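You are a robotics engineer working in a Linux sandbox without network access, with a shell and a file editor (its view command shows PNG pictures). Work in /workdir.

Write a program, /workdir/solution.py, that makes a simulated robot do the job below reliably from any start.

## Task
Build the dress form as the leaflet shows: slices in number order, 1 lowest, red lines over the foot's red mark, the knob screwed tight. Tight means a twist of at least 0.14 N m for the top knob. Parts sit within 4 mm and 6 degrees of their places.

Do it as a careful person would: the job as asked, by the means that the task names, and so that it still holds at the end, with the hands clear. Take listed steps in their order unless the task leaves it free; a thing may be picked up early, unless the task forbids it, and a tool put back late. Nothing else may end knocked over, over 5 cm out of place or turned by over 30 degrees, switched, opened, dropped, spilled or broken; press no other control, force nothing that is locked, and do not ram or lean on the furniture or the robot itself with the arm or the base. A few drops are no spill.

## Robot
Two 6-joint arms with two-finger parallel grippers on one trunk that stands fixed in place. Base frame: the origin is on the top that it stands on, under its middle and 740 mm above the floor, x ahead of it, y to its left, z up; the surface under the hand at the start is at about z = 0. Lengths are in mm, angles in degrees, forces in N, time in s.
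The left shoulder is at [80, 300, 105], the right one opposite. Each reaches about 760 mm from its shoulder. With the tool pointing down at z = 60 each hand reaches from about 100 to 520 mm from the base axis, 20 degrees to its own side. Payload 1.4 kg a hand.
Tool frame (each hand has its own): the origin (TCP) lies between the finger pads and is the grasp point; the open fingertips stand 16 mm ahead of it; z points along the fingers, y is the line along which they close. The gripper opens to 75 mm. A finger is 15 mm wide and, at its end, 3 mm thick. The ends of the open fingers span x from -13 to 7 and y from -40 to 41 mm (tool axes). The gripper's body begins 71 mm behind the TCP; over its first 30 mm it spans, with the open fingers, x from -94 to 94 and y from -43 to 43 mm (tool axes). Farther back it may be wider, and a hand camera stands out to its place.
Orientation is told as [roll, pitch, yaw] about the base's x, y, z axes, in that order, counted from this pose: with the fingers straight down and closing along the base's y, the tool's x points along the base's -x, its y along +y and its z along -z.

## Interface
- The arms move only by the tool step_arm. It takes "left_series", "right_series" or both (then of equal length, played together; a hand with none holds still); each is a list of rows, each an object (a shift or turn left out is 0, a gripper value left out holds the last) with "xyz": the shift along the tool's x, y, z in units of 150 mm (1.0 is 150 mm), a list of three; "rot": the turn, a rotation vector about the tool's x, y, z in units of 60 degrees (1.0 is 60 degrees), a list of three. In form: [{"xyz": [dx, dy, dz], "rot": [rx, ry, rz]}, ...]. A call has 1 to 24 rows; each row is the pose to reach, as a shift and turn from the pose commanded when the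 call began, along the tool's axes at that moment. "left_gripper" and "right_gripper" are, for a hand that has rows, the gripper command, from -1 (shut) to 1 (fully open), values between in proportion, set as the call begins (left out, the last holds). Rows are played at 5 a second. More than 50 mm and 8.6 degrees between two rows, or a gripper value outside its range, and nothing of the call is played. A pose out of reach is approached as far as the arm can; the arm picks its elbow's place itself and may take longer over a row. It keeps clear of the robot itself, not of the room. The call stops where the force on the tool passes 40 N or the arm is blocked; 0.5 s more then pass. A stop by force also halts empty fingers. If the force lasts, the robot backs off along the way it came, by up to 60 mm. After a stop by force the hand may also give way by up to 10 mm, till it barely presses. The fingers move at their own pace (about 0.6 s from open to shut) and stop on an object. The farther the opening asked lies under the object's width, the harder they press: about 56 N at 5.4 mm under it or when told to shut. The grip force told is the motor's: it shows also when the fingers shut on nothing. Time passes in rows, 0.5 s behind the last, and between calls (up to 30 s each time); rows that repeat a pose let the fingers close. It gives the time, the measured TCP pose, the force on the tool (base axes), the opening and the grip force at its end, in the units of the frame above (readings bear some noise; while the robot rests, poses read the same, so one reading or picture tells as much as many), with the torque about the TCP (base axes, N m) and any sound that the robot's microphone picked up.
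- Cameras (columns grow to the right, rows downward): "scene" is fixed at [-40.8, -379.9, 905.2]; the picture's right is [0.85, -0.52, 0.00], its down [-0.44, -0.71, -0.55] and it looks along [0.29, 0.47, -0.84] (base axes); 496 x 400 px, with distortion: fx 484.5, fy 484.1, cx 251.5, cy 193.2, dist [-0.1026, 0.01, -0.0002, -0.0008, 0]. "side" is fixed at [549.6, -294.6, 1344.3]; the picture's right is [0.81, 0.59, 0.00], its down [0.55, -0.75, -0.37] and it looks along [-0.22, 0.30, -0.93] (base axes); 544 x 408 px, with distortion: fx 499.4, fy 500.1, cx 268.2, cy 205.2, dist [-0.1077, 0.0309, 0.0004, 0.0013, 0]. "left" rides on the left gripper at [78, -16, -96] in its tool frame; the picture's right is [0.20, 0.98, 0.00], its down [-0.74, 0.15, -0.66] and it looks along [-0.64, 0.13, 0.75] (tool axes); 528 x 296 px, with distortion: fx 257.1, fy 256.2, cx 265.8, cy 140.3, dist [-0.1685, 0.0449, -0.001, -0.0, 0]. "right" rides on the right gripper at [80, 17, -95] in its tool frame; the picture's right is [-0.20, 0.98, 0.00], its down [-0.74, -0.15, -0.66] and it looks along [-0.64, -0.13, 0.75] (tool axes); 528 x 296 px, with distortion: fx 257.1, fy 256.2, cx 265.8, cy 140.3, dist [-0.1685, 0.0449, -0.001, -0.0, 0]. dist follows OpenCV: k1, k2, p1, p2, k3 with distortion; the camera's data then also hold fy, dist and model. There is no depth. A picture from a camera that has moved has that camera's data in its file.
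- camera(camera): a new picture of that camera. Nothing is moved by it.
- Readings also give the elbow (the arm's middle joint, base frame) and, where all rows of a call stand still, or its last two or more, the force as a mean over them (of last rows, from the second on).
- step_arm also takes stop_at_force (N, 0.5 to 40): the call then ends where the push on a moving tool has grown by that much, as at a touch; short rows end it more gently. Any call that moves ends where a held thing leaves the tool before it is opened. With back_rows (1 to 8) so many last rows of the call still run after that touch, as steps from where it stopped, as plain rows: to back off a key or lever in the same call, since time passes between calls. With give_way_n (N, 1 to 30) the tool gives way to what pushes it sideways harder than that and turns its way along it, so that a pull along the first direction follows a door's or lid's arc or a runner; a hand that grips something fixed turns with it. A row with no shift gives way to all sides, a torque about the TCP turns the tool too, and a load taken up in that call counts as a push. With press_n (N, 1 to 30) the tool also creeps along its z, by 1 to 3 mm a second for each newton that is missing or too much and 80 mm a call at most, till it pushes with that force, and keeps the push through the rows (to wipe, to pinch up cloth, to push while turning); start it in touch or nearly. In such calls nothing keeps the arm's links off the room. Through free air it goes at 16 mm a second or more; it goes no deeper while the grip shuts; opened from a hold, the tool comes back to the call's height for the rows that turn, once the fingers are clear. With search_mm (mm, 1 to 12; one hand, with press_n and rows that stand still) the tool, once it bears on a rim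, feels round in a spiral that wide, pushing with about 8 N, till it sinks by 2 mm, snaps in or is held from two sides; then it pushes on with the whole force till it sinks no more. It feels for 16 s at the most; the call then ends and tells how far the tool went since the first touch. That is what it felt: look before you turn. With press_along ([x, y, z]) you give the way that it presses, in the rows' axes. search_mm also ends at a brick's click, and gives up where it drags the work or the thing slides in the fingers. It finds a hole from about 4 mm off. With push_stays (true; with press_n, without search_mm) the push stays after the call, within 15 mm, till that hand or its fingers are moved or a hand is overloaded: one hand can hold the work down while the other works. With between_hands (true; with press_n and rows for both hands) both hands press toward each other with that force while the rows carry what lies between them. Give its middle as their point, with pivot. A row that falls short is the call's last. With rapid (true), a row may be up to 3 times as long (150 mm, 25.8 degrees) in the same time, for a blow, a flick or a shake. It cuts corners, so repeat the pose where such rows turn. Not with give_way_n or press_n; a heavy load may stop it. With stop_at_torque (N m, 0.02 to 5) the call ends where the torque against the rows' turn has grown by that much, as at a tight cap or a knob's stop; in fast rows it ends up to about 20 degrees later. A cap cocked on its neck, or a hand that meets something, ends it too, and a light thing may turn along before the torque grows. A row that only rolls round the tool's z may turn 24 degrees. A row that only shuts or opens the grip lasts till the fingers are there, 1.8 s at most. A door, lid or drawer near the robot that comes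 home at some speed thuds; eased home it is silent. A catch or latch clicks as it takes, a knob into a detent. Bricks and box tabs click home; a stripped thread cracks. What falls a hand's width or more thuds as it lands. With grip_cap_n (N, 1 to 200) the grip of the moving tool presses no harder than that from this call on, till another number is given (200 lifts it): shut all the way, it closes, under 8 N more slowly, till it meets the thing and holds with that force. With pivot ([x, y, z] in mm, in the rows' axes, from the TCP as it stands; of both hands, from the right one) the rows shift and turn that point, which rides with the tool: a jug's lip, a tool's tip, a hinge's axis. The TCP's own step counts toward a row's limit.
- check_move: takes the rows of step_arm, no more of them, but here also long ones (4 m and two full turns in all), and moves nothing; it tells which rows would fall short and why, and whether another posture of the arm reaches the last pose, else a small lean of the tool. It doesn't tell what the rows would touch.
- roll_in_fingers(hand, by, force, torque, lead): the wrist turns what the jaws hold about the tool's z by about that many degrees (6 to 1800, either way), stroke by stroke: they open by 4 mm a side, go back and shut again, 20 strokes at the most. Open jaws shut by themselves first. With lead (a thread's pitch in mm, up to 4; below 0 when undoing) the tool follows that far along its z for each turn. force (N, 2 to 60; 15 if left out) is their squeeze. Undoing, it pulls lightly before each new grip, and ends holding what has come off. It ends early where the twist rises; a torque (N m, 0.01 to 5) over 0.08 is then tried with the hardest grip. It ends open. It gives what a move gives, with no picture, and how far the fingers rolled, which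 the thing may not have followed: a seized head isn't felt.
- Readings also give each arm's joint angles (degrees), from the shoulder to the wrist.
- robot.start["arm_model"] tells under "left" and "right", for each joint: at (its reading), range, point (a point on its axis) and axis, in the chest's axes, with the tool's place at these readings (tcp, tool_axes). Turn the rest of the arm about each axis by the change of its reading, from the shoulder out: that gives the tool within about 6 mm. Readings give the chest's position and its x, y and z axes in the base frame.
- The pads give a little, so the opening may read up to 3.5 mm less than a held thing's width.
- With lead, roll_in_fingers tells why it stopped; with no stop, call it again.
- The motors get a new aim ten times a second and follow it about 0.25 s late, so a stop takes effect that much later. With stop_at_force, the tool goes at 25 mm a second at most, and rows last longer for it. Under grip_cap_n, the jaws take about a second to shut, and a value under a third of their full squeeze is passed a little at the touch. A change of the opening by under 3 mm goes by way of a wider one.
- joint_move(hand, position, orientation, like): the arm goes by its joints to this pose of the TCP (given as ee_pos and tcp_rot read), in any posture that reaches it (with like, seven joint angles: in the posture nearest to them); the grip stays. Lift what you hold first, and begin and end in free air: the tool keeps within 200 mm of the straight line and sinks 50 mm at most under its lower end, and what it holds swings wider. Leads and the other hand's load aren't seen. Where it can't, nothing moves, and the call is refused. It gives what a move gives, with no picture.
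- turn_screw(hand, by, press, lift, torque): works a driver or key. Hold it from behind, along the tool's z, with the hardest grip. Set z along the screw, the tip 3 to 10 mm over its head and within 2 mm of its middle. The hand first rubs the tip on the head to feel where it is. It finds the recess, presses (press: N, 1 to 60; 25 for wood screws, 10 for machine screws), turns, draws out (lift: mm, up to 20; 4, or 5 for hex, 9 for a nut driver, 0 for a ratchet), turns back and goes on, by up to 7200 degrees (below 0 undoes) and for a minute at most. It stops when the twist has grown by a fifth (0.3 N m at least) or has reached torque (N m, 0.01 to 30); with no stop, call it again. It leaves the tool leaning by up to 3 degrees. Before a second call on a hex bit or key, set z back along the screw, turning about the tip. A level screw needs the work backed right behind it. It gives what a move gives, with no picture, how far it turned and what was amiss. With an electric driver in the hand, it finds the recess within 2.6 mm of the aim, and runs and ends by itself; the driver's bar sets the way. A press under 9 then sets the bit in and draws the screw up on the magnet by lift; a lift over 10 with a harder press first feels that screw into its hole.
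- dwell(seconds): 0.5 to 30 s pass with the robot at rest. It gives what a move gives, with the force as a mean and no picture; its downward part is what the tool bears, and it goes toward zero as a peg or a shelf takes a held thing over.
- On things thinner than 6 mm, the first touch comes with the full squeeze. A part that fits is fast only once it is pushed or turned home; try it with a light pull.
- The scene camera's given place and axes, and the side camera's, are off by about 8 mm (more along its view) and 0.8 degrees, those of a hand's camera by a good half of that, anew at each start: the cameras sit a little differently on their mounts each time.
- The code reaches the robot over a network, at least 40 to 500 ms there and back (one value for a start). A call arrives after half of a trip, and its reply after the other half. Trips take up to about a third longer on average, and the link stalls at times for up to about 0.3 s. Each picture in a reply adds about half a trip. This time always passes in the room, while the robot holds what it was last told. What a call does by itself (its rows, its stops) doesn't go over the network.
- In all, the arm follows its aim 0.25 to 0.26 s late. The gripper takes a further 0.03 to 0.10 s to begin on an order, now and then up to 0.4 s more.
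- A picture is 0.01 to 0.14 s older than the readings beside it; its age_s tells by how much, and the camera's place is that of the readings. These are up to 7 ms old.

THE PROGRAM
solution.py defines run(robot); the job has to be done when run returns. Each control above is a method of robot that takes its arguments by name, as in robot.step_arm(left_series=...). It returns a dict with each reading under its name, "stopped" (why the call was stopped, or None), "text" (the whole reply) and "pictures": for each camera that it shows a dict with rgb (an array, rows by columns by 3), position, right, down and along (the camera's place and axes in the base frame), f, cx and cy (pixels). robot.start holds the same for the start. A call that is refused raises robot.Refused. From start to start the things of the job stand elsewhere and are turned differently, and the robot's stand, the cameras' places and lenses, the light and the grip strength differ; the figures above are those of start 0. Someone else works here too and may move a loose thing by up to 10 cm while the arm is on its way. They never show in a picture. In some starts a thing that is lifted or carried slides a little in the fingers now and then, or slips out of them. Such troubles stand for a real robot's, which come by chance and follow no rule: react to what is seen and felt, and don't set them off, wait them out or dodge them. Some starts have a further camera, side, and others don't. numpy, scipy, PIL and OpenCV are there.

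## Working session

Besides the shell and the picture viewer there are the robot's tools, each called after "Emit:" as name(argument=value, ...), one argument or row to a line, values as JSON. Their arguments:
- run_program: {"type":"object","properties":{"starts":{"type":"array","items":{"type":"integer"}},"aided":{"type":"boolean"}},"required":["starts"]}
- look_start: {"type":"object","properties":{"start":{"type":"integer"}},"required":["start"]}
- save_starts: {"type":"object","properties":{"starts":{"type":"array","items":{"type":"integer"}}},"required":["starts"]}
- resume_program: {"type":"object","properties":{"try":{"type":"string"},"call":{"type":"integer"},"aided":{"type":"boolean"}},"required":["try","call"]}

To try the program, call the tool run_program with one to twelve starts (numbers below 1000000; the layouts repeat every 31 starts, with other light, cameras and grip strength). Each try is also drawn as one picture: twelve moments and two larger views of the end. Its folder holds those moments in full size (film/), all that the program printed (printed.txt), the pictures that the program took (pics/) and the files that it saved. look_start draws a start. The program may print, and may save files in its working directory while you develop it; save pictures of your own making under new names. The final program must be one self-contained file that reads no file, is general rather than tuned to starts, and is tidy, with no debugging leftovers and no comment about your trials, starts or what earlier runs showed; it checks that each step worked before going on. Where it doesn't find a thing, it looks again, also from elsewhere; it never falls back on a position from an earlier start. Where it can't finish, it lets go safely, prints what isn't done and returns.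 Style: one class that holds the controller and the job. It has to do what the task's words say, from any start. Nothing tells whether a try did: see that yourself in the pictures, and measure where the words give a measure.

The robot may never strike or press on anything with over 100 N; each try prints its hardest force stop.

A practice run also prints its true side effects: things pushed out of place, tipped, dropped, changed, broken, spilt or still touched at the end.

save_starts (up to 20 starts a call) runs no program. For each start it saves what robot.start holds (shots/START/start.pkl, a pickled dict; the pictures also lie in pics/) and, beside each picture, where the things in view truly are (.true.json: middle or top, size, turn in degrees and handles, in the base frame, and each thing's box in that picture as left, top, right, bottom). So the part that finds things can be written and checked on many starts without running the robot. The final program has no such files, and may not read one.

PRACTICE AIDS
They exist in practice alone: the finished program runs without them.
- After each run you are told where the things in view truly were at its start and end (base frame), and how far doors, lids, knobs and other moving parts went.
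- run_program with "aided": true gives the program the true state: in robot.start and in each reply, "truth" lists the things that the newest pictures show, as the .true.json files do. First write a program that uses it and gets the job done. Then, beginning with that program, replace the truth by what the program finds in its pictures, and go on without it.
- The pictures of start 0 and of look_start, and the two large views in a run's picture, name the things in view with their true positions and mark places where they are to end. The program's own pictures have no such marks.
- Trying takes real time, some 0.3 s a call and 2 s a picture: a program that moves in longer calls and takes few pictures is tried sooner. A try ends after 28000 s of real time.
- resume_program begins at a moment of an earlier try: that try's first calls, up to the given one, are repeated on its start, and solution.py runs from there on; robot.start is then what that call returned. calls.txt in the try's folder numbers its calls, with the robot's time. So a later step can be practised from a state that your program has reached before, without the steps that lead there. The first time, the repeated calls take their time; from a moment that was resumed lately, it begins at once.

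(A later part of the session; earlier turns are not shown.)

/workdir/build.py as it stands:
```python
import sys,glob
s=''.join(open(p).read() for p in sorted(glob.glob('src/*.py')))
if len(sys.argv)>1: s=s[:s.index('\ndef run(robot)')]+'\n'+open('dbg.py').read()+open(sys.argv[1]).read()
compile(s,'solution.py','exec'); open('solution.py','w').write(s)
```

```bash
cd /workdir && pkill -f ks.py; python3 build.py && wc -l solution.py && awk 'length>120' solution.py | wc -l && grep -n -i -E "debug|dbg|truth|trial|start [0-9]" solution.py | head
```

```text
2090 solution.py
0
1101:        trials = [self.try_place(name, place, views) for place in places]
1102:        score, place = max(trials, key=lambda trial: trial[0], default=(0, None))
1674:        trials = [(held.rest, 0, 0, 1), (held, 0, 0, 1), *((held, 0, spin, 3) for spin in spins),
1677:        for start, swing, spin, doubt in trials:
```

```bash
cd /workdir && mkdir -p v && cp solution.py v/solution_039.py && rm -rf v/src_039 && cp -r src v/src_039 && python3 -c "import solution; print('ok')" && free -m && df -h /workdir | tail -1 && ls runs | tail
```

```text
ok
               total        used        free      shared  buff/cache   available
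Mem:            3984         363        3221          13         643        3621
Swap:              0           0           0
/dev/vda        252G   13G   69G  16% /
036_start101
036_start102
036_start103
036_start104
036_start105
036_start106
037_start104
037_start105
039_start104
039_start105
```

Emit:
run_program(
  starts=[107,108,109,110,111,112,113],
)

```text
start 107: the program ran to its end; ended at 699 s after 315 calls; force stops 0; side effects: none; picture: runs/040_start107/film.png
truly, at the start (base frame, mm): dress form foot middle [186.0, 4.0, 125.0], turned -42.0 degrees; turned stem middle [492.0, 144.0, 16.0], turned -70.0 degrees; hem plate middle [344.0, 194.0, 5.0], turned -24.0 degrees; number one slice middle [329.0, -69.0, 9.0], turned -2.0 degrees; number two slice middle [453.0, 241.0, 9.0], turned 115.0 degrees; number three slice middle [169.0, 134.0, 9.0], turned 176.0 degrees; number four slice middle [171.0, 218.0, 9.0], turned -169.0 degrees; number five slice middle [175.0, -162.0, 9.0], turned 38.0 degrees; number six slice middle [374.0, -178.0, 9.0], turned -5.0 degrees; number seven slice middle [281.0, -148.0, 9.0], turned 0.0 degrees; number eight slice middle [477.0, -76.0, 9.0], turned 61.0 degrees; number nine slice middle [332.0, 51.0, 9.0], turned -13.0 degrees; pale neck middle [485.0, 47.0, 9.0], turned -137.0 degrees; brass collar middle [484.0, -180.0, 5.0], turned -36.0 degrees; top knob middle [85.0, -112.0, 14.0], turned -139.0 degrees; peg rail middle [330.0, -326.0, 22.0], turned 0.0 degrees
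truly, at the end (base frame, mm): dress form foot middle [186.0, 4.0, 125.0], turned -42.0 degrees; turned stem middle [187.0, 4.0, 36.0], turned -121.0 degrees; hem plate middle [187.0, 4.0, 56.0], turned -74.0 degrees; number one slice middle [187.0, 5.0, 69.0], turned -41.0 degrees; number two slice middle [187.0, 5.0, 86.0], turned -41.0 degrees; number three slice middle [186.0, 5.0, 103.0], turned -42.0 degrees; number four slice middle [186.0, 4.0, 120.0], turned -42.0 degrees; number five slice middle [91.0, -204.0, 9.0], turned 31.0 degrees; number six slice middle [374.0, -178.0, 9.0], turned -5.0 degrees; number seven slice middle [281.0, -148.0, 9.0], turned 0.0 degrees; number eight slice middle [477.0, -76.0, 9.0], turned 61.0 degrees; number nine slice middle [332.0, 51.0, 9.0], turned -13.0 degrees; pale neck middle [485.0, 47.0, 9.0], turned -137.0 degrees; brass collar middle [484.0, -180.0, 5.0], turned -36.0 degrees; top knob middle [85.0, -112.0, 14.0], turned -139.0 degrees; reel stand base middle [310.0, -640.0, 9.0], turned -90.0 degrees
the slice 5 is not where it was; trying again
the right arm was stopped; trying again
the right arm was stopped; trying again
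the left arm was stopped; trying again
the right arm was stopped; trying again
the left arm was stopped; trying again
the left arm was stopped; trying again
the left arm was stopped; trying again
Stopped: the left arm was stopped. Not done: slice 5, slice 6, slice 7, slice 8, slice 9, neck, collar, knob, tightening the knob.

start 108: the program ran to its end; ended at 1557 s after 930 calls; force stops 0; side effects: none; picture: runs/040_start108/film.png
truly, at the start (base frame, mm): dress form foot middle [287.0, -65.0, 125.0], turned 173.0 degrees; turned stem middle [166.0, 277.0, 16.0], turned -79.0 degrees; hem plate middle [465.0, 292.0, 5.0], turned 54.0 degrees; number one slice middle [447.0, -45.0, 9.0], turned -161.0 degrees; number two slice middle [463.0, 150.0, 9.0], turned 61.0 degrees; number three slice middle [111.0, -32.0, 9.0], turned -99.0 degrees; number four slice middle [260.0, 269.0, 9.0], turned -176.0 degrees; number five slice middle [134.0, 83.0, 9.0], turned 27.0 degrees; number six slice middle [447.0, -241.0, 9.0], turned 149.0 degrees; number seven slice middle [310.0, 101.0, 9.0], turned -179.0 degrees; number eight slice middle [355.0, 213.0, 9.0], turned -63.0 degrees; number nine slice middle [156.0, 183.0, 9.0], turned 46.0 degrees; pale neck middle [416.0, -168.0, 9.0], turned 159.0 degrees; brass collar middle [412.0, 43.0, 5.0], turned -51.0 degrees; top knob middle [191.0, -57.0, 14.0], turned 55.0 degrees; peg rail middle [330.0, -326.0, 22.0], turned 0.0 degrees
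truly, at the end (base frame, mm): dress form foot middle [288.0, -64.0, 125.0], turned -162.0 degrees; turned stem middle [289.0, -64.0, 36.0], turned -136.0 degrees; hem plate middle [289.0, -64.0, 56.0], turned 20.0 degrees; number one slice middle [289.0, -65.0, 69.0], turned -162.0 degrees; number two slice middle [289.0, -65.0, 86.0], turned -162.0 degrees; number three slice middle [288.0, -65.0, 103.0], turned -161.0 degrees; number four slice middle [288.0, -64.0, 120.0], turned -161.0 degrees; number five slice middle [288.0, -63.0, 137.0], turned -160.0 degrees; number six slice middle [287.0, -61.0, 154.0], turned -161.0 degrees; number seven slice middle [288.0, -61.0, 171.0], turned -162.0 degrees; number eight slice middle [288.0, -62.0, 188.0], turned -162.0 degrees; number nine slice middle [288.0, -64.0, 205.0], turned -162.0 degrees; pale neck middle [288.0, -63.0, 222.0], turned 178.0 degrees; brass collar middle [288.0, -64.0, 236.0], turned -121.0 degrees; top knob middle [288.0, -64.0, 255.0], turned 65.0 degrees; folded yellow t-shirt middle [316.0, 501.0, 30.0], turned -89.0 degrees
the hem plate is not where it was; trying again
the slice 4 can't be made out in the fingers; trying again
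the slice 4 slipped out of the fingers; trying again
the slice 8 can't be made out in the fingers; trying again
the slice 8 slipped out of the fingers; trying again
the slice 9 slipped out of the fingers; trying again
The dress form is built and its knob is tight.

start 109: the program ran to its end; ended at 1345 s after 859 calls; force stops 0; side effects: none; picture: runs/040_start109/film.png
truly, at the start (base frame, mm): dress form foot middle [348.0, 42.0, 125.0], turned -89.0 degrees; turned stem middle [247.0, 156.0, 16.0], turned -169.0 degrees; hem plate middle [357.0, 323.0, 5.0], turned -148.0 degrees; number one slice middle [341.0, -76.0, 9.0], turned 6.0 degrees; number two slice middle [470.0, 294.0, 9.0], turned 6.0 degrees; number three slice middle [126.0, 65.0, 9.0], turned -164.0 degrees; number four slice middle [310.0, 240.0, 9.0], turned -166.0 degrees; number five slice middle [163.0, 229.0, 9.0], turned 74.0 degrees; number six slice middle [466.0, 28.0, 9.0], turned 175.0 degrees; number seven slice middle [435.0, -98.0, 9.0], turned 100.0 degrees; number eight slice middle [410.0, 169.0, 9.0], turned 86.0 degrees; number nine slice middle [202.0, -79.0, 9.0], turned -114.0 degrees; pale neck middle [110.0, -93.0, 9.0], turned 159.0 degrees; brass collar middle [349.0, -250.0, 5.0], turned 132.0 degrees; top knob middle [508.0, -130.0, 14.0], turned -84.0 degrees; peg rail middle [330.0, -326.0, 22.0], turned 0.0 degrees
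truly, at the end (base frame, mm): dress form foot middle [348.0, 43.0, 125.0], turned -66.0 degrees; turned stem middle [347.0, 43.0, 36.0], turned -161.0 degrees; hem plate middle [348.0, 42.0, 56.0], turned 87.0 degrees; number one slice middle [349.0, 43.0, 69.0], turned -66.0 degrees; number two slice middle [349.0, 43.0, 86.0], turned -65.0 degrees; number three slice middle [348.0, 43.0, 103.0], turned -65.0 degrees; number four slice middle [347.0, 42.0, 120.0], turned -65.0 degrees; number five slice middle [347.0, 42.0, 137.0], turned -64.0 degrees; number six slice middle [345.0, 41.0, 154.0], turned -64.0 degrees; number seven slice middle [345.0, 41.0, 171.0], turned -64.0 degrees; number eight slice middle [346.0, 42.0, 188.0], turned -64.0 degrees; number nine slice middle [349.0, 43.0, 205.0], turned -65.0 degrees; pale neck middle [348.0, 43.0, 222.0], turned -169.0 degrees; brass collar middle [348.0, 43.0, 236.0], turned -108.0 degrees; top knob middle [348.0, 43.0, 255.0], turned -131.0 degrees; reel stand base middle [310.0, -640.0, 9.0], turned -90.0 degrees
the slice 5 is not where it was; trying again
The dress form is built and its knob is tight.

start 110: the program ran to its end; ended at 1511 s after 901 calls; force stops 0; side effects: none; picture: runs/040_start110/film.png
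truly, at the start (base frame, mm): dress form foot middle [354.0, 53.0, 125.0], turned -84.0 degrees; turned stem middle [470.0, 193.0, 16.0], turned 32.0 degrees; hem plate middle [438.0, 279.0, 5.0], turned 157.0 degrees; number one slice middle [243.0, -72.0, 9.0], turned 88.0 degrees; number two slice middle [347.0, 288.0, 9.0], turned 71.0 degrees; number three slice middle [133.0, 108.0, 9.0], turned 161.0 degrees; number four slice middle [238.0, 178.0, 9.0], turned 177.0 degrees; number five slice middle [120.0, -52.0, 9.0], turned -80.0 degrees; number six slice middle [420.0, -156.0, 9.0], turned 69.0 degrees; number seven slice middle [198.0, -215.0, 9.0], turned -167.0 degrees; number eight slice middle [364.0, 159.0, 9.0], turned 172.0 degrees; number nine slice middle [146.0, 265.0, 9.0], turned -87.0 degrees; pale neck middle [338.0, -143.0, 9.0], turned -22.0 degrees; brass collar middle [511.0, -227.0, 5.0], turned 177.0 degrees; top knob middle [221.0, 42.0, 14.0], turned 117.0 degrees; peg rail middle [330.0, -326.0, 22.0], turned 0.0 degrees
truly, at the end (base frame, mm): dress form foot middle [356.0, 52.0, 125.0], turned -58.0 degrees; turned stem middle [356.0, 51.0, 36.0], turned 1.0 degrees; hem plate middle [356.0, 52.0, 56.0], turned 120.0 degrees; number one slice middle [357.0, 52.0, 69.0], turned -58.0 degrees; number two slice middle [357.0, 52.0, 86.0], turned -58.0 degrees; number three slice middle [357.0, 52.0, 103.0], turned -58.0 degrees; number four slice middle [356.0, 52.0, 120.0], turned -58.0 degrees; number five slice middle [355.0, 51.0, 137.0], turned -58.0 degrees; number six slice middle [353.0, 50.0, 154.0], turned -60.0 degrees; number seven slice middle [353.0, 50.0, 171.0], turned -59.0 degrees; number eight slice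 middle [354.0, 51.0, 188.0], turned -59.0 degrees; number nine slice middle [357.0, 52.0, 205.0], turned -60.0 degrees; pale neck middle [356.0, 52.0, 222.0], turned -21.0 degrees; brass collar middle [356.0, 52.0, 236.0], turned -152.0 degrees; top knob middle [356.0, 52.0, 255.0], turned 141.0 degrees; folded yellow t-shirt middle [316.0, 501.0, 30.0], turned -89.0 degrees
the slice 9 slipped out of the fingers; trying again
The dress form is built and its knob is tight.

start 111: the program ran to its end; ended at 1633 s after 816 calls; force stops 0; side effects: none; picture: runs/040_start111/film.png
truly, at the start (base frame, mm): dress form foot middle [204.0, 53.0, 125.0], turned -1.0 degrees; turned stem middle [491.0, 282.0, 16.0], turned 148.0 degrees; hem plate middle [386.0, 327.0, 5.0], turned -91.0 degrees; number one slice middle [347.0, -216.0, 9.0], turned 69.0 degrees; number two slice middle [375.0, 249.0, 9.0], turned -180.0 degrees; number three slice middle [173.0, 168.0, 9.0], turned 9.0 degrees; number four slice middle [267.0, 282.0, 9.0], turned -178.0 degrees; number five slice middle [442.0, -150.0, 9.0], turned -55.0 degrees; number six slice middle [285.0, -110.0, 9.0], turned 12.0 degrees; number seven slice middle [364.0, 44.0, 9.0], turned 92.0 degrees; number eight slice middle [337.0, 160.0, 9.0], turned 169.0 degrees; number nine slice middle [458.0, 65.0, 9.0], turned 57.0 degrees; pale neck middle [143.0, -128.0, 9.0], turned 112.0 degrees; brass collar middle [552.0, -240.0, 5.0], turned 119.0 degrees; top knob middle [299.0, 31.0, 14.0], turned -100.0 degrees; peg rail middle [330.0, -326.0, 22.0], turned 0.0 degrees
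truly, at the end (base frame, mm): dress form foot middle [207.0, 62.0, 125.0], turned -46.0 degrees; turned stem middle [207.0, 62.0, 36.0], turned 83.0 degrees; hem plate middle [207.0, 62.0, 56.0], turned 105.0 degrees; number one slice middle [208.0, 63.0, 69.0], turned -46.0 degrees; number two slice middle [208.0, 63.0, 86.0], turned -48.0 degrees; number three slice middle [208.0, 63.0, 103.0], turned -46.0 degrees; number four slice middle [206.0, 62.0, 120.0], turned -47.0 degrees; number five slice middle [206.0, 61.0, 137.0], turned -47.0 degrees; number six slice middle [204.0, 60.0, 154.0], turned -47.0 degrees; number seven slice middle [205.0, 60.0, 171.0], turned -47.0 degrees; number eight slice middle [206.0, 61.0, 188.0], turned -46.0 degrees; number nine slice middle [208.0, 63.0, 205.0], turned -47.0 degrees; pale neck middle [207.0, 63.0, 222.0], turned 124.0 degrees; brass collar middle [207.0, 62.0, 236.0], turned 112.0 degrees; top knob middle [207.0, 62.0, 255.0], turned -36.0 degrees; folded yellow t-shirt middle [316.0, 501.0, 30.0], turned -89.0 degrees
the slice 8 is not where it was; trying again
The dress form is built and its knob is tight.

start 112: the program ran to its end; ended at 1419 s after 814 calls; force stops 0; side effects: none; picture: runs/040_start112/film.png
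truly, at the start (base frame, mm): dress form foot middle [302.0, 115.0, 125.0], turned -73.0 degrees; turned stem middle [419.0, 336.0, 16.0], turned 7.0 degrees; hem plate middle [341.0, 341.0, 5.0], turned 7.0 degrees; number one slice middle [155.0, 37.0, 9.0], turned -138.0 degrees; number two slice middle [490.0, 324.0, 9.0], turned 92.0 degrees; number three slice middle [174.0, 162.0, 9.0], turned -73.0 degrees; number four slice middle [216.0, 374.0, 9.0], turned -161.0 degrees; number five slice middle [255.0, 285.0, 9.0], turned 92.0 degrees; number six slice middle [457.0, 41.0, 9.0], turned -179.0 degrees; number seven slice middle [158.0, -93.0, 9.0], turned -109.0 degrees; number eight slice middle [379.0, 250.0, 9.0], turned 175.0 degrees; number nine slice middle [448.0, 147.0, 9.0], turned -41.0 degrees; pale neck middle [235.0, -63.0, 9.0], turned -169.0 degrees; brass collar middle [372.0, -88.0, 5.0], turned 54.0 degrees; top knob middle [464.0, -39.0, 14.0], turned -156.0 degrees; peg rail middle [330.0, -294.0, 22.0], turned 0.0 degrees
truly, at the end (base frame, mm): dress form foot middle [303.0, 114.0, 125.0], turned -65.0 degrees; turned stem middle [303.0, 114.0, 36.0], turned -58.0 degrees; hem plate middle [304.0, 114.0, 56.0], turned -43.0 degrees; number one slice middle [304.0, 114.0, 69.0], turned -65.0 degrees; number two slice middle [304.0, 114.0, 86.0], turned -65.0 degrees; number three slice middle [304.0, 114.0, 103.0], turned -65.0 degrees; number four slice middle [303.0, 113.0, 120.0], turned -65.0 degrees; number five slice middle [302.0, 113.0, 137.0], turned -64.0 degrees; number six slice middle [300.0, 112.0, 154.0], turned -64.0 degrees; number seven slice middle [301.0, 112.0, 171.0], turned -64.0 degrees; number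 eight slice middle [301.0, 113.0, 188.0], turned -63.0 degrees; number nine slice middle [304.0, 114.0, 205.0], turned -63.0 degrees; pale neck middle [304.0, 113.0, 222.0], turned -163.0 degrees; brass collar middle [303.0, 113.0, 236.0], turned 48.0 degrees; top knob middle [303.0, 114.0, 255.0], turned 172.0 degrees; folded yellow t-shirt middle [316.0, 601.0, 30.0], turned -89.0 degrees
the knob is not where it was; trying again
The dress form is built and its knob is tight.

start 113: the program ran to its end; ended at 1407 s after 848 calls; force stops 0; side effects: none; picture: runs/040_start113/film.png
truly, at the start (base frame, mm): dress form foot middle [299.0, -24.0, 125.0], turned 165.0 degrees; turned stem middle [336.0, 141.0, 16.0], turned 137.0 degrees; hem plate middle [327.0, 336.0, 5.0], turned -167.0 degrees; number one slice middle [449.0, -239.0, 9.0], turned -126.0 degrees; number two slice middle [149.0, 115.0, 9.0], turned -93.0 degrees; number three slice middle [258.0, 145.0, 9.0], turned -82.0 degrees; number four slice middle [256.0, 249.0, 9.0], turned 169.0 degrees; number five slice middle [483.0, -67.0, 9.0], turned -69.0 degrees; number six slice middle [327.0, -210.0, 9.0], turned 0.0 degrees; number seven slice middle [231.0, -160.0, 9.0], turned -87.0 degrees; number eight slice middle [386.0, 232.0, 9.0], turned 148.0 degrees; number nine slice middle [410.0, 101.0, 9.0], turned -80.0 degrees; pale neck middle [379.0, -121.0, 9.0], turned -15.0 degrees; brass collar middle [164.0, -33.0, 5.0], turned -137.0 degrees; top knob middle [488.0, 89.0, 14.0], turned -178.0 degrees; peg rail middle [330.0, -326.0, 22.0], turned 0.0 degrees
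truly, at the end (base frame, mm): dress form foot middle [299.0, -24.0, 125.0], turned -161.0 degrees; turned stem middle [299.0, -24.0, 36.0], turned 87.0 degrees; hem plate middle [299.0, -24.0, 56.0], turned -77.0 degrees; number one slice middle [300.0, -25.0, 69.0], turned -160.0 degrees; number two slice middle [299.0, -25.0, 86.0], turned -161.0 degrees; number three slice middle [300.0, -25.0, 103.0], turned -161.0 degrees; number four slice middle [299.0, -23.0, 120.0], turned -161.0 degrees; number five slice middle [299.0, -23.0, 137.0], turned -161.0 degrees; number six slice middle [298.0, -21.0, 154.0], turned -161.0 degrees; number seven slice middle [298.0, -21.0, 171.0], turned -161.0 degrees; number eight slice middle [298.0, -22.0, 188.0], turned -161.0 degrees; number nine slice middle [299.0, -24.0, 205.0], turned -161.0 degrees; pale neck middle [299.0, -24.0, 222.0], turned -6.0 degrees; brass collar middle [299.0, -23.0, 236.0], turned -154.0 degrees; top knob middle [299.0, -24.0, 255.0], turned 157.0 degrees; folded yellow t-shirt middle [316.0, 501.0, 30.0], turned -89.0 degrees
the fingers missed the slice 9; trying again
The dress form is built and its knob is tight.
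```

View /workdir/runs/040_start107/film.png

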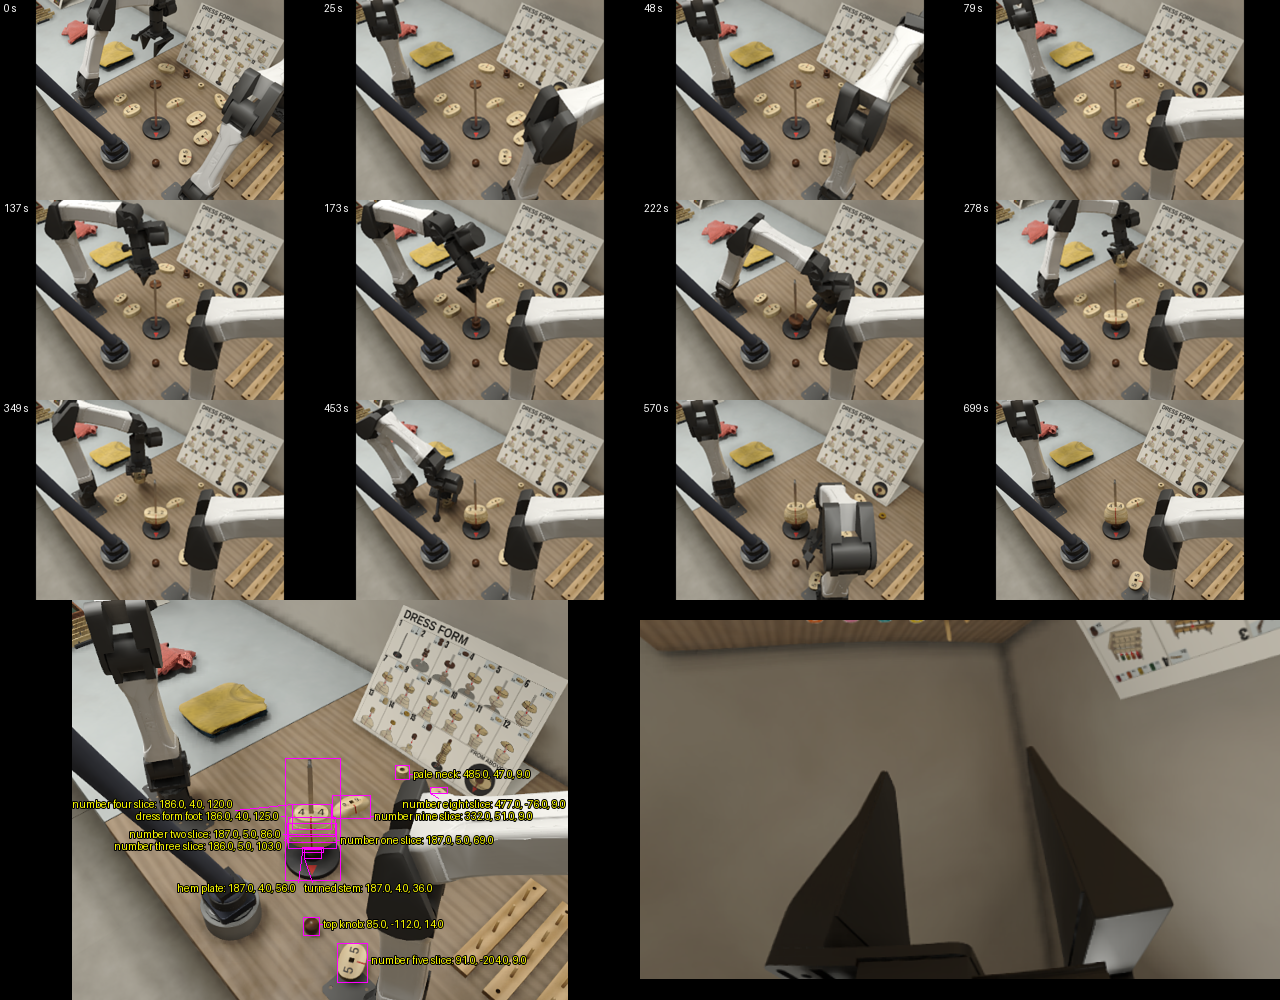

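```bash
cd /workdir; ls runs/040_start107; tail -n 110 runs/040_start107/calls.txt | cut -c1-260
```

```text
calls.txt
film
film.png
pics
printed.txt
solution.py
206 407.3 s camera
207 409.4 s step_arm
208 409.7 s camera
209 412.0 s step_arm
210 413.2 s step_arm
211 414.5 s step_arm
212 415.8 s step_arm
213 417.0 s step_arm
214 418.9 s step_arm
215 420.7 s step_arm
216 421.1 s camera
217 428.5 s step_arm
218 430.4 s step_arm
219 430.7 s camera
220 432.9 s step_arm
221 434.3 s step_arm
222 436.1 s step_arm
223 438.0 s step_arm
224 438.4 s camera
225 445.9 s step_arm
226 448.2 s step_arm
227 448.6 s camera
228 450.6 s step_arm
229 451.0 s camera
230 453.3 s step_arm
231 454.5 s step_arm
232 456.4 s step_arm
233 458.3 s step_arm
234 458.6 s camera
235 465.2 s step_arm
236 465.6 s camera
237 467.2 s step_arm
238 467.6 s camera
239 469.2 s step_arm
240 470.8 s step_arm
241 472.5 s step_arm
242 475.5 s step_arm
243 477.4 s step_arm
244 479.5 s step_arm
245 481.0 s step_arm
246 481.3 s camera
247 488.9 s step_arm
248 493.6 s step_arm
249 493.9 s camera
250 496.0 s step_arm
251 496.4 s camera
252 501.8 s step_arm
253 507.4 s step_arm
254 509.1 s step_arm
255 509.5 s camera
256 515.1 s step_arm
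257 515.4 s camera
258 517.1 s step_arm
259 517.4 s camera
260 524.4 s step_arm
261 524.8 s camera
262 530.3 s step_arm
263 530.6 s camera
264 531.9 s step_arm
265 532.2 s camera
266 533.8 s step_arm
267 534.2 s camera
268 554.0 s step_arm
269 555.0 s step_arm
270 560.1 s step_arm
271 560.5 s camera
272 562.0 s step_arm
273 570.4 s step_arm
274 571.4 s joint_move
275 571.8 s camera
276 573.4 s step_arm
277 583.8 s step_arm
278 584.8 s joint_move
279 593.4 s step_arm
280 595.9 s step_arm
281 596.2 s camera
282 598.3 s step_arm
283 598.6 s camera
284 601.1 s step_arm
285 602.3 s step_arm
286 613.9 s step_arm
287 616.2 s step_arm
288 617.2 s joint_move
289 622.3 s step_arm
290 622.7 s camera
291 624.2 s step_arm
292 635.1 s step_arm
293 636.1 s joint_move
294 645.0 s step_arm
295 648.4 s step_arm
296 648.8 s camera
297 650.4 s step_arm
298 659.2 s step_arm
299 660.3 s joint_move
300 660.6 s camera
301 662.6 s step_arm
302 663.0 s camera
303 665.4 s step_arm
304 666.5 s step_arm
305 675.3 s step_arm
306 676.3 s joint_move
307 676.7 s camera
308 678.3 s step_arm
309 684.7 s step_arm
310 685.8 s joint_move
311 686.1 s camera
312 688.0 s step_arm
313 695.4 s step_arm
314 697.7 s step_arm
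315 698.8 s joint_move
```

```bash
cd /workdir && wc -l src/*.py && cat src/c_arm.py
```

```text
   138 src/a_head.py
    58 src/ab_parts.py
   128 src/b_shapes.py
   335 src/c_arm.py
   240 src/d_see.py
   364 src/e_find.py
   273 src/f_plan.py
   554 src/g_job.py
  2090 total
    # ---------------------------------------------------------------- kinematics

    @staticmethod
    def chain(hand, q):
        """Nominal TCP, tool axes, joint centres (shoulder to wrist) and wrist link axes at joint angles q."""
        side = SIDE[hand]
        plane = rot(2, -side * q[..., 0])
        shoulder = np.array([60, 300 * side, 105]) + apply(plane, [20, 0, 0])
        elbow = shoulder + apply(plane @ rot(1, q[..., 1]), [0, 0, 264])
        fourth = elbow + apply(plane @ rot(1, q[..., 1] + q[..., 2] - 90), [245, 0, 60])
        link = plane @ rot(1, q[..., 1] + q[..., 2] + q[..., 3] - 180)
        wrist = fourth + apply(link, [0, 0, -74])
        axes = link @ rot(0, side * (q[..., 4] - 90)) @ rot(2, side * q[..., 5]) @ FINGERS_DOWN
        return wrist + apply(axes, WRIST_TO_TCP), axes, (shoulder, elbow, fourth, wrist), link

    @staticmethod
    def nominal_joints(hand, point, axes):
        """Joint angles of the nominal arm for a pose; a pose too far away gets an elbow beyond its range."""
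        side = SIDE[hand]
        wrist = point - apply(axes, WRIST_TO_TCP) - [60, 300 * side, 105]
        plane = bearing(wrist)
        turn = rot(2, -plane) @ axes @ FINGERS_DOWN
        pitch = np.arctan2(turn[..., 0, 2], turn[..., 2, 2])
        out = length(wrist[..., :2]) - 20 + 74 * np.sin(pitch)
        up = wrist[..., 2] + 74 * np.cos(pitch)
        span = np.hypot(out, up)
        upper = np.arctan2(out, up) - np.arccos(np.clip((span ** 2 + 6071) / (528 * span), -1, 1))
        fore = np.degrees(np.arctan2(60, 245) - np.arctan2(up - 264 * np.cos(upper), out - 264 * np.sin(upper)))
        upper = np.degrees(upper)
        return np.stack([-side * plane, upper, wrap(fore - upper) + 90 - 90 * (span > 513),
                         wrap(np.degrees(pitch) - fore + 90),
                         90 + side * np.degrees(np.arcsin(np.clip(-turn[..., 1, 2], -1, 1))),
                         side * np.degrees(np.arctan2(turn[..., 1, 0], turn[..., 1, 1]))], -1)

    def gravity_load(self, hand, q):
        """Rough torque of the arm's own weight about each joint, in N m."""
        side = SIDE[hand]
        point, axes, (shoulder, elbow, fourth, wrist), link = self.chain(hand, q)
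        masses = [(1.4, (shoulder + elbow) / 2), (1.0, (elbow + fourth) / 2), (0.45, fourth), (0.4, wrist),
                  (0.9, point + apply(axes, [-35, 0, -90]))]
        joints = [(shoulder, link[..., 1], 0), (elbow, link[..., 1], 1), (fourth, link[..., 1], 3),
                  (wrist, side * link[..., 0], 4), (wrist, -side * axes[..., 2], 4)]
        loads = [np.zeros(q.shape[:-1])]
        for centre, axis, first in joints:
            lever = sum(mass * (place - centre) for mass, place in masses[first:])
            loads.append(9.81e-3 * (lever[..., 0] * axis[..., 1] - lever[..., 1] * axis[..., 0]))
        return np.stack(loads, -1)

    def joint_errors(self, hand, q, errors, way=0):
        load = self.gravity_load(hand, q)
        return (errors[..., :6] + errors[..., 18:24] * load + errors[..., 24:30] * way
                + errors[..., 30:36] * np.tanh(load / 0.1) + errors[..., 36:42])

    def true_chain(self, hand, q, errors=None, way=0):
        """Like chain, but where the arm truly is when its joints read q."""
        errors = self.errors(hand) if errors is None else errors
        point, axes, centres, link = self.chain(hand, q + self.joint_errors(hand, q, errors, way))
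        base, lean = np.array([60, 300 * SIDE[hand], 0]), from_rotvec(errors[..., 15:18])
        point, *centres = [base + errors[..., 12:15] + apply(lean, p - base) for p in (point, *centres)]
        return point, lean @ axes, centres, lean @ link

    def joints_for(self, hand, point, axes):
        """The joint readings at which the tool truly has this pose."""
        errors = self.errors(hand)
        base, lean = np.array([60, 300 * SIDE[hand], 0]), from_rotvec(errors[15:18])
        q = self.nominal_joints(hand, base + apply(lean.T, point - base - errors[12:15]), lean.T @ axes)
        return q - self.joint_errors(hand, q - errors[:6], errors)

    def joint_room(self, hand, q):
        """Degrees left to the nearest limit, of the readings or of the true angles."""
        true = q + self.joint_errors(hand, q, self.errors(hand))
        return np.minimum(np.minimum(q, true) - JOINT_LOW, JOINT_HIGH - np.maximum(q, true)).min(-1)

    def read_pose(self, hand):
        turn = Rotation.from_euler("xyz", self.reading[hand + "_tcp_rot"], degrees=True).as_matrix()
        return np.array(self.reading[hand + "_ee_pos"], float), turn @ FINGERS_DOWN

    def joints(self, hand):
        """The joint readings, worked out from the finer pose reading unless the arm is in another posture."""
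        told = np.delete(self.reading[hand + "_joint angles"], 2)
        q = self.nominal_joints(hand, *self.read_pose(hand))
        return q if np.abs(q - told).max() < 2 else told

    def pose(self, hand):
        return self.true_chain(hand, self.joints(hand), way=self.way[hand])[:2]

    def opening(self, hand):
        return self.reading[hand + "_grip_width"]

    # ---------------------------------------------------------------- clearance and routes

    @staticmethod
    def balls(hand, chain, opening, load=None):
        """Centres and radii of balls round the arm: load and fingers first, then hand, wrist and links."""
        point, axes, (shoulder, elbow, fourth, wrist), link = chain
        finger = FINGER_BALLS + [0, opening / 2, 0, 0]
        local = [finger, finger * [1, -1, 1, 1], CAMERA_BALLS * [1, SIDE[hand], 1, 1], BODY_BALLS]
        local = np.vstack(local if load is None else [load] + local)
        links = [(wrist + apply(link, [55, 0, 0]), 40), (fourth + apply(link, [55, 0, -30]), 38), (fourth, 48)]
        links += [(elbow + (fourth - elbow) * part, 42) for part in (0.8, 0.6, 0.4, 0.2)]
        links += [(shoulder + (elbow - shoulder) * part, 60 if part == 1 else 42) for part in (1, 0.8, 0.6, 0.4, 0.2)]
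        centres = np.concatenate([point[..., None, :] + local[:, :3] @ inverse(axes),
                                  np.stack([centre for centre, _ in links], -2)], -2)
        return centres, np.concatenate([local[:, 3], [radius for _, radius in links]])

    def clearance(self, hand, q, opening, load=None, skip=(), low=False, other_at=None):
        """Least gap between the arm and all else. With low, fingertips and load may come down to the table."""
        def to_posts_and_self(balls, posts):
            across, above = post_gaps(balls, posts), balls[..., None, 2] - posts[:, 3]
            to_posts = np.hypot(np.maximum(across, 0), np.maximum(above, 0)) - radii[:, None]
            to_posts[..., -9:, :len(BASE_POSTS)] = np.inf
            to_self = (length(balls[..., :-9, None, :] - balls[..., None, -5:, :]) - radii[-5:]).min(-1) - radii[:-9]
            return np.minimum(to_posts.min((-2, -1)), to_self.min(-1) - 5)

        read, other = self.chain(hand, q), self.other(hand)
        centres, radii = self.balls(hand, self.true_chain(hand, q), opening, load)
        tips = low & (np.arange(len(radii)) < 2 * len(FINGER_BALLS) + (0 if load is None else len(load)))
        cells = np.moveaxis((centres - ROOM_CORNER) / ROOM_CELL, -1, 0)
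        to_room = ndimage.map_coordinates(self.room, cells, order=1, mode="nearest") - radii
        # What the map has close over the table may be a mere shadow, so it weighs less than a sure obstacle.
        to_room = np.where(tips & (to_room < 0), to_room / 3, to_room)
        far, far_radii = self.balls(other, self.true_chain(other, self.joints(other) if other_at is None else other_at),
                                    FULL_OPEN)
        big = far_radii > 18
        to_other = (length(centres[..., None, :] - far[big]) - far_radii[big]).min(-1) - radii - 25
        # The robot's own guard against meeting itself goes by the readings.
        guard = to_posts_and_self(self.balls(hand, read, opening, load)[0], np.array(ROBOT_POSTS)) + 5
        # The wrist has to stay out in front of the base's axis, where the posture is unique.
        out = apply(rot(2, SIDE[hand] * q[..., 0]), read[2][3] - [60, 300 * SIDE[hand], 0])[..., 0] - 40
        return np.min([np.min([centres[..., 2] - radii + 100 * tips, to_room, to_other], (0, -1)), guard, out,
                       to_posts_and_self(centres, self.posts(skip)), 8 * self.slack(hand, q)], 0)

    def slack(self, hand, q, sag=0):
        """How much farther the tool, sagging so far, may be from its command before the arm counts as blocked."""
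        return MOST_ASTRAY - length(self.true_chain(hand, q)[0] - np.multiply.outer(sag, UP) - self.chain(hand, q)[0])

    def margin(self, hand, points, axes, opening, skip=()):
        """The least room, in mm or half degrees, along paths of poses (the last axis), the other arm parked."""
        q = self.joints_for(hand, points, axes)
        margin = np.array(2 * self.joint_room(hand, q).min(-1) - 2)
        within = margin > -2
        reached, batch = q[within], 250 // q.shape[-2]
        gaps = [self.clearance(hand, reached[first:first + batch], opening, None, skip, True, PARKED).min(-1)
                for first in range(0, len(reached), batch)]
        margin[within] = np.minimum(margin[within], np.concatenate(gaps + [[]]))
        for snag in self.snags[hand]:
            near = length((q - snag) * JOINT_LEVERS).min(-1)
            margin = np.minimum(margin, near / 5) - 8 * np.exp(-(near / 50) ** 2)
        return margin - 100 * ~within

    def route(self, hand, goal, opening, load, ample, growth):
        """Joint-space corners of a free way to the goal, found by two random trees; None if there is none.

        The room that the way keeps has to grow from what its ends have until it is ample.
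        """
        start = self.joints(hand)
        gaps = self.clearance(hand, np.array([start, goal]), opening, load)

        def apart(a, b):
            return length((b - a) * JOINT_LEVERS)

        def free(a, b, most=ample):
            path = np.linspace(a, b, int(apart(a, b) / 12) + 2)
            wanted = (gaps[:, None] + growth * np.array([apart(path, start), apart(path, goal)])).min(0) - 2
            return bool((self.clearance(hand, path, opening, load) > np.minimum(wanted, most)).all())

        def sapling(root):
            """The way out of a tight spot mostly leads up, or back along the fingers."""
            point, axes = self.true_chain(hand, root)[:2]
            ends = self.joints_for(hand, point + APPROACH * unit(np.array([UP, UP - axes[:, 2], -axes[:, 2]])), axes)
            return [[root]] + [[root, end] for end in ends if self.joint_room(hand, end) > 1 and free(root, end)]

        def taut(corners):
            for _ in range(60):
                k = self.random.integers(len(corners) - 2) + 1
                before, corner, after = corners[k - 1:k + 2]
                if free(before, after) and len(corners) > 3:
                    del corners[k]
                    continue
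                shares = self.random.random() * self.random.integers(2, size=6)
                nearer = corner + shares * ((before + after) / 2 - corner)
                if free(before, nearer, 30) and free(nearer, after, 30):
                    corners[k] = nearer
            return corners[1:]

        if free(start, goal):
            return [goal]
        trees = [sapling(start), sapling(goal)]
        for attempt in range(600):
            grown, met = trees[attempt % 2], trees[1 - attempt % 2]
            aim = start + (goal - start) * self.random.random() + self.random.normal(0, [20, 25, 25, 30, 25, 30])
            aim = np.clip(aim, JOINT_LOW + 12, JOINT_HIGH - 12)
            branch = min(grown, key=lambda way: apart(way[-1], aim))
            aim = branch[-1] + (aim - branch[-1]) * min(1, self.random.uniform(60, 300) / apart(branch[-1], aim))
            if not free(branch[-1], aim):
                continue
            grown.append(branch + [aim])
            partner = min(met, key=lambda way: apart(way[-1], aim))
            if free(aim, partner[-1]):
                return taut((grown[-1] + partner[::-1])[::1 - 2 * (attempt % 2)])
        return None

    # ---------------------------------------------------------------- moving

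    def note(self, reply):
        """Takes in a reply's readings and keeps track of the way that each joint last turned."""
        before = {hand: self.joints(hand) for hand in SIDE}
        self.reading.update(reply)
        for hand in SIDE:
            self.way[hand] = np.clip(self.way[hand] + (self.joints(hand) - before[hand]) / 0.12, -1, 1)
        return reply

    def play(self, hand, path, opening=None, **options):
        """Commands joint readings, one a row. Tells whether the arm got to the end without a stop."""
        path = np.atleast_2d(path)
        for first in range(0, len(path), 24):
            part = path[first:first + 24]
            here, here_axes = self.chain(hand, self.aim[hand])[:2]
            points, axes = self.chain(hand, part)[:2]
            rows = [{"xyz": (shift / 150).tolist(), "rot": (turn / 60).tolist()}
                    for shift, turn in zip((points - here) @ here_axes, to_rotvec(here_axes.T @ axes))]
            grip = {} if opening is None else {hand + "_gripper": float(np.clip(opening / 37.5 - 1, -1, 1))}
            reply = self.note(self.robot.step_arm(**{hand + "_series": rows}, **grip, **options))
            if reply["stopped"] or any("out of reach" in key for key in reply):
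                self.aim[hand] = self.joints(hand)
                self.aim_lost.add(hand)
                if "left the tool" not in str(reply["stopped"]):
                    self.snags[hand].append(self.aim[hand])
                return False
            self.aim[hand] = part[-1]
            if len(part) > 1:
                last_step = part[-1] - part[-2]
                self.way[hand] = np.where(np.abs(last_step) > 0.3, np.sign(last_step), self.way[hand])
        return True

    def rows_between(self, hand, start, goal, stride):
        """Joint readings from start to goal, the tool moving by at most stride and 7 degrees a row."""
        fine = np.linspace(start, goal, 30)
        points, axes = self.chain(hand, fine)[:2]
        turns = length(to_rotvec(inverse(axes[:-1]) @ axes[1:]))
        shifts = length(np.diff(points, axis=0))
        count = max(29 * shifts.max() / stride, 29 * turns.max() / 7, np.abs(goal - start).max() / 10)
        return np.linspace(start, goal, int(count) + 2)[1:]

    def travel(self, hand, goal, opening=None):
        """Goes to joint readings through free air. A goal that it can't get to is shunned from then on."""
        for _ in range(3):
            load, widest = self.load_balls(hand), max(self.opening(hand), opening or 0)
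            corners = next(filter(None, (self.route(hand, goal, widest, load, *room) for room in ROUTE_ROOMS)), None)
            if corners and self.follow(hand, corners, 42 if load is None else 30, opening):
                if hand in self.aim_lost:
                    self.renew_aim(hand)
                return
            if self.pose(hand)[0][2] < 300:
                self.rise(hand, self.pose(hand)[0][2] + 30)
        self.snags[hand].append(goal)
        raise Trouble(f"the {hand} arm found no free way")

    def follow(self, hand, corners, stride, opening=None):
        """Commands straight lines between joint readings, however far the arm trails. Tells whether it got through."""
        corners = [self.aim[hand], *corners]
        arrived = self.play(hand, np.vstack([self.rows_between(hand, a, b, stride)
                                             for a, b in zip(corners, corners[1:])]), opening)
        self.feel_load(hand)
        return arrived

    def trace(self, hand, points, axes, stride):
        """Commands the same motion as that through these poses, from where the tool was last sent."""
        path = self.joints_for(hand, points, axes)
        if not self.follow(hand, path[1:] + self.aim[hand] - path[0], stride):
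            raise Trouble(f"the {hand} arm was stopped")

    def renew_aim(self, hand):
        """After a stop the commanded pose is known only roughly; a joint move sets it outright."""
        point, axes = self.chain(hand, self.aim[hand])[:2]
        angles = Rotation.from_matrix(axes @ FINGERS_DOWN).as_euler("xyz", degrees=True)
        with contextlib.suppress(self.robot.Refused):
            self.note(self.robot.joint_move(hand=hand, position=point.tolist(), orientation=angles.tolist(),
                                            like=list(self.reading[hand + "_joint angles"])))
            self.aim_lost.discard(hand)

    def slide(self, hand, point, axes=None, stride=15, lag=4):
        """Moves the tool along a straight line, the command leading it by its present lag, up to so many mm."""
        here, here_axes = self.pose(hand)
        turn = np.zeros(3) if axes is None else to_rotvec(here_axes.T @ axes)
        count = int(max(length(point - here) / stride, length(turn) / 5)) + 1
        parts = np.arange(count + 1)[:, None] / count
        path = self.joints_for(hand, here + parts * (point - here), here_axes @ from_rotvec(parts * turn))
        path += self.joints(hand) - path[0]
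        if self.joint_room(hand, path[1:]).min() < -1.5:
            raise Trouble(f"a pose is out of the {hand} arm's reach")
        (sent, read), (sent_axes, read_axes) = self.chain(hand, np.array([self.aim[hand], path[0]]))[:2]
        trailing = length(np.r_[sent - read, 1.5 * to_rotvec(sent_axes @ read_axes.T), 0.01])
        way = np.clip(self.way[hand] + (path[-1] - path[max(count - 3, 0)]) / 0.3, -1, 1)
        lead = (self.aim[hand] - path[0]) * min(1, lag / trailing) + 0.12 * (way - self.way[hand])
        if not self.follow(hand, np.vstack([path[1:], path[-1]]) + lead, 40):
            raise Trouble(f"the {hand} arm was stopped")

    def settle(self, hand, point, axes, within=0.7):
        """Corrects the pose until friction leaves no more than a small error."""
        for _ in range(4):
            here, here_axes = self.pose(hand)
            if length(point - here) < within and length(to_rotvec(here_axes.T @ axes)) < 0.8:
                break
            self.slide(hand, point, axes, lag=7)

    def grip(self, hand, opening, force=FULL_GRIP):
        """Sets the fingers, the arm at rest, and waits for them."""
        self.play(hand, [self.aim[hand]] * (4 if force == FULL_GRIP else 6), opening, grip_cap_n=force)

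    def rise(self, hand, height):
        """Lifts the tool straight up, tilting it outward no more than the arm needs."""
        here, axes = self.pose(hand)
        radial = rot(2, self.radial(hand, here))
        leans = radial @ rot(1, -np.arange(70.0)) @ radial.T @ axes
        path = [self.aim[hand]]
        for z in np.linspace(here[2], height, int((height - here[2]) / 12) + 2)[1:]:
            q = self.joints_for(hand, np.r_[here[:2], z], leans)
            goal = q[np.argmax(np.minimum(self.joint_room(hand, q), np.clip((z - here[2] - 30) / 10, 0.5, 10)))]
            path.extend(self.rows_between(hand, path[-1], goal, 30))
        self.play(hand, path[1:])
        self.feel_load(hand)

    def use(self, hand):
        """Gets the other arm out of this one's way."""
        if length(self.aim[self.other(hand)] - PARKED) > 3:
            self.travel(self.other(hand), PARKED)

    @staticmethod
    def radial(hand, point):
        return bearing(point[..., :2] - [60, 300 * SIDE[hand]])

    @staticmethod
    def other(hand):
        return "left" if hand == "right" else "right"
```

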